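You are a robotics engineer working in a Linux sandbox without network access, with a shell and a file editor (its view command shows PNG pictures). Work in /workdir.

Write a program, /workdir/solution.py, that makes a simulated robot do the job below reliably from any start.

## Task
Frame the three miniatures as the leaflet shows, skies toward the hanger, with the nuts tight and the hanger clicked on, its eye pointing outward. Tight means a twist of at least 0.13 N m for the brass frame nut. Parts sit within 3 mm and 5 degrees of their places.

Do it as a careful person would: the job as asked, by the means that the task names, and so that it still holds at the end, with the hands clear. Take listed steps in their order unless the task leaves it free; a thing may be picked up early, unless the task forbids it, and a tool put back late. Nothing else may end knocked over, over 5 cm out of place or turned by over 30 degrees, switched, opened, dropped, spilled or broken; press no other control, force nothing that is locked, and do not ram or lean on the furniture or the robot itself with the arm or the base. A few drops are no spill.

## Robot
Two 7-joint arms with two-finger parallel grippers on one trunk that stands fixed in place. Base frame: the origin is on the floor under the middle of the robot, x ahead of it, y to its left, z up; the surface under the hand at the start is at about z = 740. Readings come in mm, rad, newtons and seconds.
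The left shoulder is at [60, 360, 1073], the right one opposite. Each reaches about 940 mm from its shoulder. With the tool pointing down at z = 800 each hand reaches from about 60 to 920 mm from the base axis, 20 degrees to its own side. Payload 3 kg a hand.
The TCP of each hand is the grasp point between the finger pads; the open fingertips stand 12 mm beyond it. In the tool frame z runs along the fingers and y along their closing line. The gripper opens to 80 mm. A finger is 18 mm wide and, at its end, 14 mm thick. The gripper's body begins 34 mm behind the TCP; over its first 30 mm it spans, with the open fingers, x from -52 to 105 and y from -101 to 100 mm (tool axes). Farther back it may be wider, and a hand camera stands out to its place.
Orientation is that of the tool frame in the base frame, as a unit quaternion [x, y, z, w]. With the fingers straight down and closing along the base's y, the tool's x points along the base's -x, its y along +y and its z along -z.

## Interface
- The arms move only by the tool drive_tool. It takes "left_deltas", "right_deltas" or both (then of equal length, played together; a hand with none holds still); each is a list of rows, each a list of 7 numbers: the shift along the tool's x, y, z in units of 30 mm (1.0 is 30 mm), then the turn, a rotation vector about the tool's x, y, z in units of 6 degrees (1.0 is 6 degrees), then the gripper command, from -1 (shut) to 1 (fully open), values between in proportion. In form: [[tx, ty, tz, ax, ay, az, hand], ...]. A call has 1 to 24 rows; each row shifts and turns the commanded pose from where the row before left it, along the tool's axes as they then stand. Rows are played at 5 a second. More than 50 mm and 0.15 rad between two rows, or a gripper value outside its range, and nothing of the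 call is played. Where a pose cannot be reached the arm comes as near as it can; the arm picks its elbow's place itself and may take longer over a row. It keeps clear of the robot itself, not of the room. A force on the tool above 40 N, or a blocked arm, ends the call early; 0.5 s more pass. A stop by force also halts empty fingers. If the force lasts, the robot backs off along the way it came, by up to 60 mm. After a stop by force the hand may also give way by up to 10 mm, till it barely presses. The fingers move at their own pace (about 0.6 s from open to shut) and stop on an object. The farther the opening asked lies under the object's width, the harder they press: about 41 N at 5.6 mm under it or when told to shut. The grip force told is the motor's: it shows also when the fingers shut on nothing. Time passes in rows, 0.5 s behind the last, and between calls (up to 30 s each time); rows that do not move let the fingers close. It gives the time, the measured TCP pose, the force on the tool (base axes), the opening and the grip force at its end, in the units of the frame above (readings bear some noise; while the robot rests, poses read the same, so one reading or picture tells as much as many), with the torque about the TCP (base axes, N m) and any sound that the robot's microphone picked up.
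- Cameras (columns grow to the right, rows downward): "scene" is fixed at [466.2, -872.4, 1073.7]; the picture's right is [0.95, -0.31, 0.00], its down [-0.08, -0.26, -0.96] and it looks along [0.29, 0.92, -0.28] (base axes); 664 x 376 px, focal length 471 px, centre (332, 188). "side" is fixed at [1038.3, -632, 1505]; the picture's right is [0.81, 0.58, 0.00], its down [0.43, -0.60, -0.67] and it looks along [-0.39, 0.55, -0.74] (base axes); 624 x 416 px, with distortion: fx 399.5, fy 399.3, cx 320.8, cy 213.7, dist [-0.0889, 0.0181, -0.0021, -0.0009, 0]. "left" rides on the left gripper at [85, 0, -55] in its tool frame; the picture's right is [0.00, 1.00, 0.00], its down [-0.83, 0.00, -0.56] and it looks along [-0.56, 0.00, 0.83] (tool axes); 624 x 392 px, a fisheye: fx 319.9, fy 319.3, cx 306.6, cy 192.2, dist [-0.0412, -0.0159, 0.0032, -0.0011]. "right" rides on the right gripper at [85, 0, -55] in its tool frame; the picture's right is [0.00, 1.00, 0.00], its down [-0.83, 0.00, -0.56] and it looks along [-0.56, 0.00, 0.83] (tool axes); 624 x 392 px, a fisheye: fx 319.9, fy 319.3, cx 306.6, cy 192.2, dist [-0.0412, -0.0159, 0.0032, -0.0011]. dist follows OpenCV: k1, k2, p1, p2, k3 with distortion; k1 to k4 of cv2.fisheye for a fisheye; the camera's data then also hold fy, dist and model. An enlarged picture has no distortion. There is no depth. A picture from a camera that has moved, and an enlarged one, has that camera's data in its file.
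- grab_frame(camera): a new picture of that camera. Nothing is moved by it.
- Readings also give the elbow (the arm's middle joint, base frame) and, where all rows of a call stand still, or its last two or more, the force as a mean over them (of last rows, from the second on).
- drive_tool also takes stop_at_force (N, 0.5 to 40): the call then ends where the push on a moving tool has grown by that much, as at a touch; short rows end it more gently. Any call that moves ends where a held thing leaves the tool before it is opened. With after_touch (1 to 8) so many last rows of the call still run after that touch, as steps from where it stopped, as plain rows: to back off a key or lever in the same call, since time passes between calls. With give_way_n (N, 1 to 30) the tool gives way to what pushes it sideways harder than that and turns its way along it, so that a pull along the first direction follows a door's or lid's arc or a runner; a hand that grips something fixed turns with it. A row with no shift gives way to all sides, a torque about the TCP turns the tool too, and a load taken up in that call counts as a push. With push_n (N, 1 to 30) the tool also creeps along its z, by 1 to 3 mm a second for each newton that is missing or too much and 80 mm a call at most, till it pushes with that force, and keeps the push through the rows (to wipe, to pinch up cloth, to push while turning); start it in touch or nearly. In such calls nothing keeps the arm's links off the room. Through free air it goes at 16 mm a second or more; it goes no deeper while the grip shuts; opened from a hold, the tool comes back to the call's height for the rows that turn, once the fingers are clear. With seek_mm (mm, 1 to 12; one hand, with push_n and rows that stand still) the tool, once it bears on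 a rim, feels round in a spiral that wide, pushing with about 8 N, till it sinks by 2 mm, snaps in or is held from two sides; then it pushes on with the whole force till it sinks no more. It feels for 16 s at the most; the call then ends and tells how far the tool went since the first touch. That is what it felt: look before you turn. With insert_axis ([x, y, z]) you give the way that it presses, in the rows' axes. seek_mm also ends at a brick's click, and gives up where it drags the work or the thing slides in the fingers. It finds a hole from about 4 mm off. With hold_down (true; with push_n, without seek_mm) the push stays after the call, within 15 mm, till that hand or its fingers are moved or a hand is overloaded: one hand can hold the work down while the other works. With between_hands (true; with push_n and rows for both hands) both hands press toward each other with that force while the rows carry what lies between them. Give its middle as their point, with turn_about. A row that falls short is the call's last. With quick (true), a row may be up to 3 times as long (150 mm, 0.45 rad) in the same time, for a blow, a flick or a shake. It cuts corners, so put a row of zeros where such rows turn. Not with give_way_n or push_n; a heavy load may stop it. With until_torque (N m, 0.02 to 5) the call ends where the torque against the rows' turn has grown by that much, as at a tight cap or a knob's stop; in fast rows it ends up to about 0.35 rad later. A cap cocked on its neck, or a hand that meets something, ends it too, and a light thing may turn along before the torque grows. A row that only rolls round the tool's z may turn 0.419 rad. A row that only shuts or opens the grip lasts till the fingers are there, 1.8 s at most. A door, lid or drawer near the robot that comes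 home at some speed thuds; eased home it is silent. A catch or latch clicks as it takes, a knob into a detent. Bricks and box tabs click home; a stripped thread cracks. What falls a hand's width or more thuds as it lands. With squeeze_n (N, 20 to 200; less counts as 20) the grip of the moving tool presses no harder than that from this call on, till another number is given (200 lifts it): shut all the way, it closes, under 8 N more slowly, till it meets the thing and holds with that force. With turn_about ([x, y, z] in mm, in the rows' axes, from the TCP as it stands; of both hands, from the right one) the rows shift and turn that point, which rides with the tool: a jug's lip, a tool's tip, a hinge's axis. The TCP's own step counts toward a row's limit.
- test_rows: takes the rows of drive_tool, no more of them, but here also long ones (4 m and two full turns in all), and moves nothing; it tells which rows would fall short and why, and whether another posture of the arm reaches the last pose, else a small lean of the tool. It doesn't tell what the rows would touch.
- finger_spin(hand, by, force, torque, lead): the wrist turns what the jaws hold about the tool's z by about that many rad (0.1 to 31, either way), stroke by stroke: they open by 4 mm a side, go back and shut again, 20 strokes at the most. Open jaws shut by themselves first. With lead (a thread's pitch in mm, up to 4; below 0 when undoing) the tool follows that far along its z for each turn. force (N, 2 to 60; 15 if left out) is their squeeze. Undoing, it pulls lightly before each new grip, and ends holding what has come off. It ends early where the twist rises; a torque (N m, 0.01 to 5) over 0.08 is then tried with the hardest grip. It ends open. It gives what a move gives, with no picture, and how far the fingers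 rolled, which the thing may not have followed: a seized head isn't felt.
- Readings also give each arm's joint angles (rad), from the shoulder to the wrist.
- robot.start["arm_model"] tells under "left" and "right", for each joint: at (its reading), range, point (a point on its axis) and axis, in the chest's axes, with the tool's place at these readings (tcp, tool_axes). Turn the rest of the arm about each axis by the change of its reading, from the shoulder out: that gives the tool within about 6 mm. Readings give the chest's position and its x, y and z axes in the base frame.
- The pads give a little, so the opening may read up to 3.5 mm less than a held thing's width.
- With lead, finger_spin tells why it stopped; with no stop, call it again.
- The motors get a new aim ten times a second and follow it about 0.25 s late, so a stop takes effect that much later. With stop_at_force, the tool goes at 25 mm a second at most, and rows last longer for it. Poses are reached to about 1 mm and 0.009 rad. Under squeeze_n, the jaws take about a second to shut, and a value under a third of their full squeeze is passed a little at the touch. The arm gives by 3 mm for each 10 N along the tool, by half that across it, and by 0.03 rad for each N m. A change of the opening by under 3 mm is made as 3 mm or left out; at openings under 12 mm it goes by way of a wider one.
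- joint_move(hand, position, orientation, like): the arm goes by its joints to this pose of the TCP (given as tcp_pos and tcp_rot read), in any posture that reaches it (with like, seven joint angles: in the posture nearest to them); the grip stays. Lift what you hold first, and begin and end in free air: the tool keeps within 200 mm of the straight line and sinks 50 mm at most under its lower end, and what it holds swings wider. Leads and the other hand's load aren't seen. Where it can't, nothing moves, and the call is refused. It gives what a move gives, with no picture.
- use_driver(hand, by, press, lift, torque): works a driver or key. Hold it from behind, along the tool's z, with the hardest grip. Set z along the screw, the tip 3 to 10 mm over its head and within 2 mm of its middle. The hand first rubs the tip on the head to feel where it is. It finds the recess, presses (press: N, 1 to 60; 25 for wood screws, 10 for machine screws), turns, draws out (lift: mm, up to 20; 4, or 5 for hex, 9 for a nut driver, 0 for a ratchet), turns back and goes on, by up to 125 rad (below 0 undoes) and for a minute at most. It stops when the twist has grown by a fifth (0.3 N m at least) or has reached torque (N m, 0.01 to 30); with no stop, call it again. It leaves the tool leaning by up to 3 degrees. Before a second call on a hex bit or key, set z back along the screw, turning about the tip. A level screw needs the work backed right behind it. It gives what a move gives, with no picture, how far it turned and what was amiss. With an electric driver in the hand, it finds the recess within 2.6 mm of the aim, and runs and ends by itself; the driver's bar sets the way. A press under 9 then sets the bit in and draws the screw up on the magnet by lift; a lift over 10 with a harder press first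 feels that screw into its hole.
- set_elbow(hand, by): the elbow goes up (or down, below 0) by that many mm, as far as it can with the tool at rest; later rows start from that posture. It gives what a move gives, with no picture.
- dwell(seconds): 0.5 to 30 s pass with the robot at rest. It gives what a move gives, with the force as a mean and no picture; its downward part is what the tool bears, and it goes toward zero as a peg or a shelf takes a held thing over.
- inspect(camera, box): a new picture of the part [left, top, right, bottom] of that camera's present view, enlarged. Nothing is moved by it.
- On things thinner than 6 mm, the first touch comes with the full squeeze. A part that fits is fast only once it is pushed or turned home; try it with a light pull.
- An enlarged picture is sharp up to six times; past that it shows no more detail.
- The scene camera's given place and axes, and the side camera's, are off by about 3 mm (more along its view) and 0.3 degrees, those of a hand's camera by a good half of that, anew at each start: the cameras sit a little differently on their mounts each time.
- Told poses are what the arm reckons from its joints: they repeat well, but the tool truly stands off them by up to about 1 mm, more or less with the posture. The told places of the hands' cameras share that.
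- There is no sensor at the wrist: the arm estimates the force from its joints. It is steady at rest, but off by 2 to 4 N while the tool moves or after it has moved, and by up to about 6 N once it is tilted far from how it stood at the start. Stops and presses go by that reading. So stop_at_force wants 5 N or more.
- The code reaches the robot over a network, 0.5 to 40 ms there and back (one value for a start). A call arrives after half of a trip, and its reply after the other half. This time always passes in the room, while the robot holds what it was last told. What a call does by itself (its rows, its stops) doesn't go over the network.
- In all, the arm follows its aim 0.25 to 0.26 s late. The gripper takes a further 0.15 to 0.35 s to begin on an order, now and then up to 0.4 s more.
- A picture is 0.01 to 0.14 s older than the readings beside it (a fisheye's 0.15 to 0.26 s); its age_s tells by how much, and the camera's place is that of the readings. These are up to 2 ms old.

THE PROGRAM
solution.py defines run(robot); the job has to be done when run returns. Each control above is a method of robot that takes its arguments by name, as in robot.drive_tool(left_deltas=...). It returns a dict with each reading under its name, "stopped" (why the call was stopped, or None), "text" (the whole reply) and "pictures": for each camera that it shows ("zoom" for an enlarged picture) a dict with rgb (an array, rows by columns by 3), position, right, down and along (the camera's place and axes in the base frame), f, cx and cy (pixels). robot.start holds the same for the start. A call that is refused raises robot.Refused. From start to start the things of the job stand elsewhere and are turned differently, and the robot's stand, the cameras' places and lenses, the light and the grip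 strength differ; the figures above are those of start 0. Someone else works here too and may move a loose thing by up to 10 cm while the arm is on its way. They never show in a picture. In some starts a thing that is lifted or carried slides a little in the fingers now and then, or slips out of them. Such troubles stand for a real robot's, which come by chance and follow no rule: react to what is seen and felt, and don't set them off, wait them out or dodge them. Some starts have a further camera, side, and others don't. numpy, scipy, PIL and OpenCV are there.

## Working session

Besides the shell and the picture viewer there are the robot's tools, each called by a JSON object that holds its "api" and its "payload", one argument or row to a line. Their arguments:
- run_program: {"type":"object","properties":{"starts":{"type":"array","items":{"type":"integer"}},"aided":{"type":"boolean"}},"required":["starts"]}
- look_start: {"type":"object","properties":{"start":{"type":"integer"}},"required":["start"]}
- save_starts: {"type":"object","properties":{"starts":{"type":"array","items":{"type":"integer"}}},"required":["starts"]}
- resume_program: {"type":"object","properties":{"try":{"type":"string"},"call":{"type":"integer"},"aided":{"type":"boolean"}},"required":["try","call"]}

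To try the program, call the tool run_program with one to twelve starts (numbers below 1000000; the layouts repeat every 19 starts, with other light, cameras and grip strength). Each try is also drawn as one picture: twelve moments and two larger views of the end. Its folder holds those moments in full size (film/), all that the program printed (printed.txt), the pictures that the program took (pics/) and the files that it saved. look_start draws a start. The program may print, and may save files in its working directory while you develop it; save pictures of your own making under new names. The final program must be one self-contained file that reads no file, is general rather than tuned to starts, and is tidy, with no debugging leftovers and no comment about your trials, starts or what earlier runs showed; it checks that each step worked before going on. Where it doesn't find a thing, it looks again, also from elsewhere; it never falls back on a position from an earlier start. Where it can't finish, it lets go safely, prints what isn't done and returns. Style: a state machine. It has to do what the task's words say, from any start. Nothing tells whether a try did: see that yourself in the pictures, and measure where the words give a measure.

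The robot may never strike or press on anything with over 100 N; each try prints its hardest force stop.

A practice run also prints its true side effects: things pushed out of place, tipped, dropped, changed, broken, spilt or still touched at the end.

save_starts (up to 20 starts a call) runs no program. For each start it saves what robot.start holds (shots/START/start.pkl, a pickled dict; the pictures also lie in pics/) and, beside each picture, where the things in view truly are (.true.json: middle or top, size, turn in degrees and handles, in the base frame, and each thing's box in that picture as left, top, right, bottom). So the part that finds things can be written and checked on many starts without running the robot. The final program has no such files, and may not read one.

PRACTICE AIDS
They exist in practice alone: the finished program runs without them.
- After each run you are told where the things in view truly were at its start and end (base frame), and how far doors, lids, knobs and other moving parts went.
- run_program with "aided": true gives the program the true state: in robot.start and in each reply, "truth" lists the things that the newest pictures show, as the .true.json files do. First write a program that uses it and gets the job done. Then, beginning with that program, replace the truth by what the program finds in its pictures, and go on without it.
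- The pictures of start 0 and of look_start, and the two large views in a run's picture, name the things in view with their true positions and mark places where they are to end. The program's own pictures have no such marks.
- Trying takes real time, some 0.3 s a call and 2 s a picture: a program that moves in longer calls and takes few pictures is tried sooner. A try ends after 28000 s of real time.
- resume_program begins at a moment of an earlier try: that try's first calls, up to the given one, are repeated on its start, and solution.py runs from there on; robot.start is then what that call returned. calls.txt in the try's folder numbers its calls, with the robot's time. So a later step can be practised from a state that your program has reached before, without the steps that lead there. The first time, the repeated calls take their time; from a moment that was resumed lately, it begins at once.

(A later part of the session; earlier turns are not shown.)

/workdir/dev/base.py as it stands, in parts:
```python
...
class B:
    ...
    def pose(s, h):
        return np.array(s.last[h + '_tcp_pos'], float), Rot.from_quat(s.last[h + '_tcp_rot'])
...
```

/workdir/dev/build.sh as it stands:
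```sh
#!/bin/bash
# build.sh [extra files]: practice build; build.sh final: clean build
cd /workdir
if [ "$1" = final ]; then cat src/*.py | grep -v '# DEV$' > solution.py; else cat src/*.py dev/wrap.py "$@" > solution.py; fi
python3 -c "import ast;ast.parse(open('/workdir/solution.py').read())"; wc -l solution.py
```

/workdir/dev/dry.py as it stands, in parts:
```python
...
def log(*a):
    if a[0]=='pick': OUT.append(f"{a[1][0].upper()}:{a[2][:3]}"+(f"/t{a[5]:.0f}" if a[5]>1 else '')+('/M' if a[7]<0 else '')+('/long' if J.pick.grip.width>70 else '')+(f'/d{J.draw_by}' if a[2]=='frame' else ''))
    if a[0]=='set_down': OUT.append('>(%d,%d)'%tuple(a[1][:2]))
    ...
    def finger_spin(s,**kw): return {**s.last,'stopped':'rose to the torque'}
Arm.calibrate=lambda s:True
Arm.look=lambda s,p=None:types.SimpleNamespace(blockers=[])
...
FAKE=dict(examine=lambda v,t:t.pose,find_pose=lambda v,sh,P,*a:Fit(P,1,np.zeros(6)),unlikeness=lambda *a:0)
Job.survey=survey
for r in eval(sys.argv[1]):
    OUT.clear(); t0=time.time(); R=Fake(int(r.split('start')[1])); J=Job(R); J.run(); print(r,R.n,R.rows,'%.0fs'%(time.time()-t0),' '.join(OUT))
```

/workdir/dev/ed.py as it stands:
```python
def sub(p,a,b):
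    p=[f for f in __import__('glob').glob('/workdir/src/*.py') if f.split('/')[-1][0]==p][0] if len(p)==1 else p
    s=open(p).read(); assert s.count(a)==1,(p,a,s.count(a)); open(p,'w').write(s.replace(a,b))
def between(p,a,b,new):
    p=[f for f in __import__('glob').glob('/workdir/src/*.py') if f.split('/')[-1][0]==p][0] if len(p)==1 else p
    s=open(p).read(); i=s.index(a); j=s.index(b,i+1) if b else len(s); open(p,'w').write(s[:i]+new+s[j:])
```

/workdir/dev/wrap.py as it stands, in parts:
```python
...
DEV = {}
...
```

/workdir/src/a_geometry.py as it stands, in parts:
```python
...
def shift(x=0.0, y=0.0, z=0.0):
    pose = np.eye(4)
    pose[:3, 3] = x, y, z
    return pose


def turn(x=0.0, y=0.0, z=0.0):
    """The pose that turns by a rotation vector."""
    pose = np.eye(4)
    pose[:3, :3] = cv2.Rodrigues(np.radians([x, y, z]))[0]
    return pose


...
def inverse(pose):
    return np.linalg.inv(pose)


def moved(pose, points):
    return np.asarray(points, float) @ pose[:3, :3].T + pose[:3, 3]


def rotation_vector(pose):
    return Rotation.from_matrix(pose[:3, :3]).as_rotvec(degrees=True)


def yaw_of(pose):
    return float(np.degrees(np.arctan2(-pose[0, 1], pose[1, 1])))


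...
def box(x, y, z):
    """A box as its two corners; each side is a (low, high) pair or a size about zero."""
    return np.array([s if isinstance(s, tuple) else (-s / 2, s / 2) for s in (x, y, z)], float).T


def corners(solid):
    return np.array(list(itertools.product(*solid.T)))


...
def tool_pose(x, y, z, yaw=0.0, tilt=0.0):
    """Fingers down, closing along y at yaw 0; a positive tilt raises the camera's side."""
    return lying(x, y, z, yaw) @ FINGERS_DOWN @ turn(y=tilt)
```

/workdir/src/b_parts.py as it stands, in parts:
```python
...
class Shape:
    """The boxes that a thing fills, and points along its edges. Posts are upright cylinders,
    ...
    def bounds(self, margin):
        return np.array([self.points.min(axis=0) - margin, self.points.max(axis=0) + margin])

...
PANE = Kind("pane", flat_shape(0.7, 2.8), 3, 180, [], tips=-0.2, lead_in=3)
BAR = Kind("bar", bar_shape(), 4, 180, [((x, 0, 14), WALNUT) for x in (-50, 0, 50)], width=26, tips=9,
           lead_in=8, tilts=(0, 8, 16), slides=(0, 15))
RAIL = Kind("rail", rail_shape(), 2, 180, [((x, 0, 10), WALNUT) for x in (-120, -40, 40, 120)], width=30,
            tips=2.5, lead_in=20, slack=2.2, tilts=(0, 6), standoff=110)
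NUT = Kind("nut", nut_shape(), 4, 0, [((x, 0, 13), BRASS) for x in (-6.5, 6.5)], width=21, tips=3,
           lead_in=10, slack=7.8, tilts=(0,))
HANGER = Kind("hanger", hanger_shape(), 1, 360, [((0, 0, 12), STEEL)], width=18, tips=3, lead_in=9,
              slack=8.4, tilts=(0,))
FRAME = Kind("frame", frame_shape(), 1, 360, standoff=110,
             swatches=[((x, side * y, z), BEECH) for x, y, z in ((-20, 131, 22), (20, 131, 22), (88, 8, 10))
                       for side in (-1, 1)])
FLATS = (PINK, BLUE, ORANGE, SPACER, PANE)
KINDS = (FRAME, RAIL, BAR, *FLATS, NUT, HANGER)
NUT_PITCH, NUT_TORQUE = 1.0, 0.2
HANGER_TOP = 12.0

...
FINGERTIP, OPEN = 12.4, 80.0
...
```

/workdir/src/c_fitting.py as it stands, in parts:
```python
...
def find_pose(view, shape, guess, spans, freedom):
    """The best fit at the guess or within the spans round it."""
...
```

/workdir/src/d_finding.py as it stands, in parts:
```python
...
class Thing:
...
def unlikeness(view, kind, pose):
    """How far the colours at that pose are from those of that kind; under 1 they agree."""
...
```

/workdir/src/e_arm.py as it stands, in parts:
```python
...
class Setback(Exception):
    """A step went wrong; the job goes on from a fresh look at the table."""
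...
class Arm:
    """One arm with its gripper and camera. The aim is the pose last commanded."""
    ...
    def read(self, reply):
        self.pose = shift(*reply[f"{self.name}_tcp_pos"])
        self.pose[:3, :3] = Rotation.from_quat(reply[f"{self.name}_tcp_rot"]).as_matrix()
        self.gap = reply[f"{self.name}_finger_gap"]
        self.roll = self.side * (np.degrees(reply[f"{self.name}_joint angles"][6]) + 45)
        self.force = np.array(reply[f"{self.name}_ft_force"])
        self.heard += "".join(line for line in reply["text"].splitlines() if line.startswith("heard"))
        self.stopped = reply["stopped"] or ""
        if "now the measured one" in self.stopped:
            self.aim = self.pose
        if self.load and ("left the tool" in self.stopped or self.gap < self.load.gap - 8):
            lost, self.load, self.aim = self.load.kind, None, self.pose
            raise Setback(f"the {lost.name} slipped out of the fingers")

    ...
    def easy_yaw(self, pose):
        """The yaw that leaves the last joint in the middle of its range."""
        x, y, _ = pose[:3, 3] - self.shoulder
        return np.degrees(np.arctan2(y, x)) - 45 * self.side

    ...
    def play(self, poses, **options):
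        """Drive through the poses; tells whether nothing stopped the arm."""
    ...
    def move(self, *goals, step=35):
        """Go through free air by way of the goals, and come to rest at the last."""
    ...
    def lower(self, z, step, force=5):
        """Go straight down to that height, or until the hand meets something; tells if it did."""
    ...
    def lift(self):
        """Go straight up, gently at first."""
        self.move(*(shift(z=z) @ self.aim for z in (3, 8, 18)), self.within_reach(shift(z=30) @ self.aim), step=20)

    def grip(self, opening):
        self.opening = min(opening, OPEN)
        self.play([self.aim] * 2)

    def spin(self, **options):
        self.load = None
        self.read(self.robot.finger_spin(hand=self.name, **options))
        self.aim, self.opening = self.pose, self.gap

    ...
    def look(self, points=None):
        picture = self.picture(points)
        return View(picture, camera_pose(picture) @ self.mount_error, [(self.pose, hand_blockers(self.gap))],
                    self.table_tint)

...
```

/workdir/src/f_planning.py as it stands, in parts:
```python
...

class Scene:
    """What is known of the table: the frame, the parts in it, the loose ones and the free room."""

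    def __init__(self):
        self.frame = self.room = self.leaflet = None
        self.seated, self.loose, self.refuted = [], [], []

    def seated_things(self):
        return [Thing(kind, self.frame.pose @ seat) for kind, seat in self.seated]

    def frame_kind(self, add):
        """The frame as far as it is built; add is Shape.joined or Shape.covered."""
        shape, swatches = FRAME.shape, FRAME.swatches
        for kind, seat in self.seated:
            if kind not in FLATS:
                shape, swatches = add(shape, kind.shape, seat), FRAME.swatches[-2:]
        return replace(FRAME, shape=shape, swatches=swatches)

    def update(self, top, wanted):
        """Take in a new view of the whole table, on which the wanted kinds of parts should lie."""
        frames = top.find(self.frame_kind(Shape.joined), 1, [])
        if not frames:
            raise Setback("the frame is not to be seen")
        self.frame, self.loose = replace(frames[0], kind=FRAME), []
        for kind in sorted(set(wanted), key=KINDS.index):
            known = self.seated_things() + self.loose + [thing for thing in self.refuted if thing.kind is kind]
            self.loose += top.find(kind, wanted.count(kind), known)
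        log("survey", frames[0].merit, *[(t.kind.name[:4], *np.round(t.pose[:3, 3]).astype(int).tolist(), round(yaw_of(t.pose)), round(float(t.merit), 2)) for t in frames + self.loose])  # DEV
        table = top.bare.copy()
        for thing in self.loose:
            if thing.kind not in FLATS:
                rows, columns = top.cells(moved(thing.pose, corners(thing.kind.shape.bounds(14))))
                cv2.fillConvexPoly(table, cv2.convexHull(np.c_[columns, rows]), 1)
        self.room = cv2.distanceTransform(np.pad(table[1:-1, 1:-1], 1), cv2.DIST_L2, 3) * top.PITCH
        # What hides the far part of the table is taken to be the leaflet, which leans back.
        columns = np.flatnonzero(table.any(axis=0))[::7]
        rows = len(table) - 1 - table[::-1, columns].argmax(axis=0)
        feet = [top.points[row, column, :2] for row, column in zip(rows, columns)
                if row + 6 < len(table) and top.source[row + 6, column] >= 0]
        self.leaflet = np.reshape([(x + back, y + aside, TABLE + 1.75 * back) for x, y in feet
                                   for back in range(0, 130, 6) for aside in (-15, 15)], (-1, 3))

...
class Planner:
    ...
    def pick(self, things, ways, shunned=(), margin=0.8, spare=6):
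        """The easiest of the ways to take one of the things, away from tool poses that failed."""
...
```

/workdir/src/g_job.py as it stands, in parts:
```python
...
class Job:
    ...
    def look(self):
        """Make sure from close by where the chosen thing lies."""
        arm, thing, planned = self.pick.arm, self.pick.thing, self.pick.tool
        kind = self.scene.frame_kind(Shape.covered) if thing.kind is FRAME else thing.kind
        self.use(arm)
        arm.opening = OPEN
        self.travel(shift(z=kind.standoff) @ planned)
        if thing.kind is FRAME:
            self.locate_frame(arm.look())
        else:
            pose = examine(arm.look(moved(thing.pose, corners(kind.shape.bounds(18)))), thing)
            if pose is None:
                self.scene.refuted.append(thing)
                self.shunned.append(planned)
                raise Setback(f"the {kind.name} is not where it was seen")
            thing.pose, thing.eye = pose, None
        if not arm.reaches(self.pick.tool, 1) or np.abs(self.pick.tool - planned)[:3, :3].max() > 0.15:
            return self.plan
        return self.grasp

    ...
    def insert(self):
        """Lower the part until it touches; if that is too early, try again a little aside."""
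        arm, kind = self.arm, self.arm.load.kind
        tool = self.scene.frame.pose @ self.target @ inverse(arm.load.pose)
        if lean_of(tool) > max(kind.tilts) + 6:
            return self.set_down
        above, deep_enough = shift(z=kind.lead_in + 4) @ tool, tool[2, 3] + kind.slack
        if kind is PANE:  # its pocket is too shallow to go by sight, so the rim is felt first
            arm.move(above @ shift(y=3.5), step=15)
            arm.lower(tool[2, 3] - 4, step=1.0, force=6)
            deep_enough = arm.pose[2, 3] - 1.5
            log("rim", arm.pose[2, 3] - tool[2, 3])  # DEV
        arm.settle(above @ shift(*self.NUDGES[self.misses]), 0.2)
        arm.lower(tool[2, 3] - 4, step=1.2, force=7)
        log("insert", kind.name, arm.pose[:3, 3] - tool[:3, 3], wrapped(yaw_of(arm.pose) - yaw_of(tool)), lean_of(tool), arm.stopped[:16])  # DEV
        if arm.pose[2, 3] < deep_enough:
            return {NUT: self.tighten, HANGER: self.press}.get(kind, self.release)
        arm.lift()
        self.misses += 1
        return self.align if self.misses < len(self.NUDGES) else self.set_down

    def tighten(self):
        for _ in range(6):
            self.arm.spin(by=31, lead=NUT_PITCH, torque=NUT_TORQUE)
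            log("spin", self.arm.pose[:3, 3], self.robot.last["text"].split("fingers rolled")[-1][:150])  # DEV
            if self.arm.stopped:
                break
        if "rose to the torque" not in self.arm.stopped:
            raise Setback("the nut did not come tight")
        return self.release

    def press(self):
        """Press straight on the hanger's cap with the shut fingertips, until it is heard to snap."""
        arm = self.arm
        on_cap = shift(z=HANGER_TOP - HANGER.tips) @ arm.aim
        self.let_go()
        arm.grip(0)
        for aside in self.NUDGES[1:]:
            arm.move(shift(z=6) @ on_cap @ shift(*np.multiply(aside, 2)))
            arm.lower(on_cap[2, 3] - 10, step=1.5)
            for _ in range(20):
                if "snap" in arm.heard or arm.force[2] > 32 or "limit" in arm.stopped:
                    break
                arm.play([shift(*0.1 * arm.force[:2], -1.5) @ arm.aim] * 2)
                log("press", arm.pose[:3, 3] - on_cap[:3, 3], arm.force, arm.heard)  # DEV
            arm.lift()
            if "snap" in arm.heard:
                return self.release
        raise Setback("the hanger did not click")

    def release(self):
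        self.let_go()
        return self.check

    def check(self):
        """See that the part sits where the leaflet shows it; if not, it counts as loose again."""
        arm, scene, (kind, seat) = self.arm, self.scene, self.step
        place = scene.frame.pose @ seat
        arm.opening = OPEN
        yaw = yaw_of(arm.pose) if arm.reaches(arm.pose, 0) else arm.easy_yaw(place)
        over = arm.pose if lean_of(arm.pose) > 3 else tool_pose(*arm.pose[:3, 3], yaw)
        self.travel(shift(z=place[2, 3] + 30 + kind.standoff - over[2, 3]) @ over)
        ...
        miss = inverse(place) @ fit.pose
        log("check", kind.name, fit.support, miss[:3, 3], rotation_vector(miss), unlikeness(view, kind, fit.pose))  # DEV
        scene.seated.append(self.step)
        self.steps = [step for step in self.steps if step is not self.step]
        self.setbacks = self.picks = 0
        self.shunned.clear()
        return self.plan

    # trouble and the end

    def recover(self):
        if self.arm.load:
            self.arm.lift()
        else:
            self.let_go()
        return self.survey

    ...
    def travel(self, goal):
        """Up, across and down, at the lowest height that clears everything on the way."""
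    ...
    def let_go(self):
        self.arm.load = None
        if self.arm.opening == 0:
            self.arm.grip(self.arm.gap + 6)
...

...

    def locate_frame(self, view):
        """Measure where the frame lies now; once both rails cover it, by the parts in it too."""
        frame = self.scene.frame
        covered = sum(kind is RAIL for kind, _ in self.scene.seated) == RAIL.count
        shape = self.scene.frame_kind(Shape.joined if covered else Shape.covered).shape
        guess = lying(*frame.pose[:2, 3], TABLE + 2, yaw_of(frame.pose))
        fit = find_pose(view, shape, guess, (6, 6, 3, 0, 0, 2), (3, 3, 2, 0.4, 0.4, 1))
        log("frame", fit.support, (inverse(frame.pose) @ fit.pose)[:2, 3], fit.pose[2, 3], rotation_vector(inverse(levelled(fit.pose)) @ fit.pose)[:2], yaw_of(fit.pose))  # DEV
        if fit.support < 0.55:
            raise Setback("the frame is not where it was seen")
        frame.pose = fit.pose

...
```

```bash
cd /workdir; export OMP_NUM_THREADS=1; cat > /tmp/e.py <<'E'
exec(open('dev/ed.py').read())
between('g','    def tighten(self):','    # trouble and the end','''    def tighten(self):
        """Run the nut down its stud, then turn it on with the hardest grip and measure the twist."""
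        arm, height = self.arm, (self.scene.frame.pose @ self.target)[2, 3] + NUT.tips + FINGERTIP
        for attempt in range(7):
            arm.spin(by=19, lead=NUT_PITCH, force=25, torque=1.5 * TIGHT)
            log("spin", arm.pose[2, 3] - height, self.robot.last["text"].split("fingers rolled")[-1][:150].replace("\\n", " "))  # DEV
            if "on nothing" in arm.stopped:
                break
            is_down = arm.stopped or attempt >= 2
            arm.move(tool_pose(*arm.pose[:2, 3], height + (0.5 if is_down else 2.5), arm.easy_yaw(arm.pose) + 50))
            if is_down and arm.wring(2.5 * TIGHT) > 1.2 * TIGHT:
                return self.release
        raise Setback("the nut did not come tight")

    def release(self):
        self.let_go()
        return self.check

    def check(self):
        """See that the part sits where the leaflet shows it; if not, it counts as loose again."""
        arm, scene, (kind, seat) = self.arm, self.scene, self.step
        place = scene.frame.pose @ seat
        arm.opening = OPEN
        self.travel(shift(z=place[2, 3] + 30 + kind.standoff - arm.aim[2, 3]) @ arm.aim)
        view = arm.look(moved(place, corners(box(150, 150, (0, 5)))) if kind in (*FLATS, BAR) else None)
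        self.locate_frame(view, [self.step])
        place = scene.frame.pose @ seat
        if kind in (NUT, HANGER):
            view = arm.look(moved(place, corners(kind.shape.bounds(15))))
        view.blockers += [(thing.pose, thing.kind.shape.solids) for thing in [scene.frame, *scene.seated_things()]]
        fit = find_pose(view, kind.shape, place, (1.5, 1.5, 0, 0, 0, 0), (1, 1, 1, 1, 1, kind.swing / 2))
        miss = inverse(place) @ fit.pose
        log("check", kind.name, fit.support, miss[:3, 3], rotation_vector(miss), unlikeness(view, kind, fit.pose))  # DEV
        if fit.support < 0.55 or np.abs(miss[:3, 3]).max() > (4 if kind is PANE else 3) or abs(yaw_of(miss)) > 4:
            print(f"The {kind.name} does not sit right.")
            scene.loose.append(Thing(kind, place))
            return self.plan
        return self.press if kind is HANGER else self.tick_off

    def press(self):
        """Press straight on the hanger's cap with the shut fingertips, until it is heard to snap."""
        arm = self.arm
        cap = self.scene.frame.pose @ self.target @ shift(z=HANGER_TOP + FINGERTIP)
        arm.grip(0)
        for aside in self.NUDGES[1:]:
            arm.move(shift(*np.multiply(aside, 2), 8) @ tool_pose(*cap[:3, 3], yaw_of(arm.aim)), step=15)
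            arm.lower(cap[2, 3] - 8, step=1.5)
            for _ in range(20):
                if "snap" in arm.heard or arm.force[2] > 34 or "limit" in arm.stopped:
                    break
                arm.play([shift(*0.1 * arm.force[:2], -1.5) @ arm.aim] * 2)
            log("press", arm.pose[:3, 3] - cap[:3, 3], arm.force, arm.heard)  # DEV
            arm.lift()
            if "snap" in arm.heard:
                return self.tick_off
        raise Setback("the hanger did not click")

    def tick_off(self):
        self.scene.seated.append(self.step)
        self.steps = [step for step in self.steps if step is not self.step]
        self.setbacks = self.picks = 0
        self.shunned.clear()
        return self.plan

''')
sub('g','return {NUT: self.tighten, HANGER: self.press}.get(kind, self.release)','return self.tighten if kind is NUT else self.release')
sub('b','NUT_PITCH, NUT_TORQUE = 1.0, 0.2\nHANGER_TOP = 12.0','NUT_PITCH, HANGER_TOP = 1.0, 12.0\nTIGHT = 0.13  # N m')
sub('e','''    # sight
''','''    def wring(self, enough):
        """Turn a knob with the hardest grip, till its twist is enough or the fingers have slid round
        it; gives the twist that it withstood."""
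        opening, twists = self.opening, [0.0] * 3
        self.grip(0)
        while len(twists) < 23 and np.mean(sorted(twists)[-3:]) < enough:
            self.play([self.aim @ turn(z=5)] * 2)
            twists.append(self.torque[2])
        self.grip(opening)
        log("wring", np.mean(sorted(twists)[-3:]), len(twists) - 3, np.mean(twists[3:]))  # DEV
        return np.mean(sorted(twists)[-3:])

    # sight
''')
sub('e','''        self.force = np.array(reply[f"{self.name}_ft_force"])
''','''        self.force, self.torque = np.array(reply[f"{self.name}_ft_force"]), reply[f"{self.name}_torque"]
''')
between('g','    def locate_frame','        guess = lying','''    def locate_frame(self, view, just_done=()):
        """Measure where the frame lies now; once both rails cover it, by the parts in it too."""
        frame, seated = self.scene.frame, [*self.scene.seated, *just_done]
        covered = sum(kind is RAIL for kind, _ in seated) == RAIL.count
        shape = frame_with(seated, Shape.joined if covered else Shape.covered).shape
''')
between('f','    def frame_kind','    def update','')
sub('f','self.frame_kind(Shape.joined)','frame_with(self.seated, Shape.joined)')
sub('f','class Scene:','''def frame_with(seated, add):
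    """The frame as far as it is built; add is Shape.joined or Shape.covered."""
    shape, swatches = FRAME.shape, FRAME.swatches
    for kind, seat in seated:
        if kind not in FLATS:
            shape, swatches = add(shape, kind.shape, seat), FRAME.swatches[-2:]
    return replace(FRAME, shape=shape, swatches=swatches)


class Scene:''')
sub('g','''        arm, thing, planned = self.pick.arm, self.pick.thing, self.pick.tool
        kind = self.scene.frame_kind(Shape.covered) if thing.kind is FRAME else thing.kind
''','''        arm, thing, kind, planned = self.pick.arm, self.pick.thing, self.pick.thing.kind, self.pick.tool
''')
sub('dev/dry.py',"Arm.calibrate=","Arm.wring=lambda s,e:(setattr(s,'heard','snap'),1)[1]\nJob.press=lambda s:s.tick_off\nArm.calibrate=")
sub('dev/dry.py',"Job.survey=survey","Job.survey=survey\n_low=Arm.lower\nArm.lower=lambda s,z,step,force=5:_low(s,z+7*(force==6)+4*(force==7 and step<2),step,force)")
E
python3 /tmp/e.py; timeout 500 python3 dev/dry.py '[R6[i] for i in range(10) if S10[i] in (0,2,7,17)]' 2>&1 | tail -12; dev/build.sh
```

```text
The miniatures are framed, the nuts are tight and the hanger is on.
006_start0 311 2179 11s L:pin L:blu/t8 L:fra/d15 R:rai >(712,-194) L:fra/d90 L:ora L:spa L:spa L:spa L:pan L:pan L:pan R:bar R:bar R:bar R:bar/t24/long >(600,-292) R:bar R:rai R:rai R:nut R:nut R:nut R:nut/t16 >(544,-82) L:nut R:han
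The miniatures are framed, the nuts are tight and the hanger is on.
006_start2 368 2643 17s L:fra/d50 L:nut >(586,184) L:fra/d30 L:pin/t4 L:blu L:ora L:spa L:spa L:spa/t4 L:pan L:pan L:pan/t4 R:bar/t8 R:bar >(670,-68) L:bar R:bar >(600,-166) L:bar R:bar/t8 >(712,-68) L:bar L:rai L:fra/d67 L:rai L:nut R:nut R:nut >(572,-54) L:nut R:nut/t36/M >(614,2) L:nut R:han
The miniatures are framed, the nuts are tight and the hanger is on.
006_start7 316 2217 9s L:pin L:blu L:ora/t12 L:spa L:spa L:spa/t12 L:pan L:pan L:pan/t12 R:bar R:bar/t8 L:fra/d20 R:bar/t16 R:bar/t24 >(600,-138) L:bar L:rai L:fra/d60 L:rai/M R:nut R:nut R:nut R:nut >(544,-96) L:nut R:han >(558,-68) L:han
The miniatures are framed, the nuts are tight and the hanger is on.
006_start17 284 2045 6s L:pin L:blu L:ora/t4 L:spa L:spa L:spa/t4 L:pan L:pan L:pan/t4 R:bar R:bar R:bar/t8 L:fra/d67 R:bar R:rai L:rai R:nut R:nut R:nut L:nut R:han >(544,-96) L:han
1504 solution.py
```

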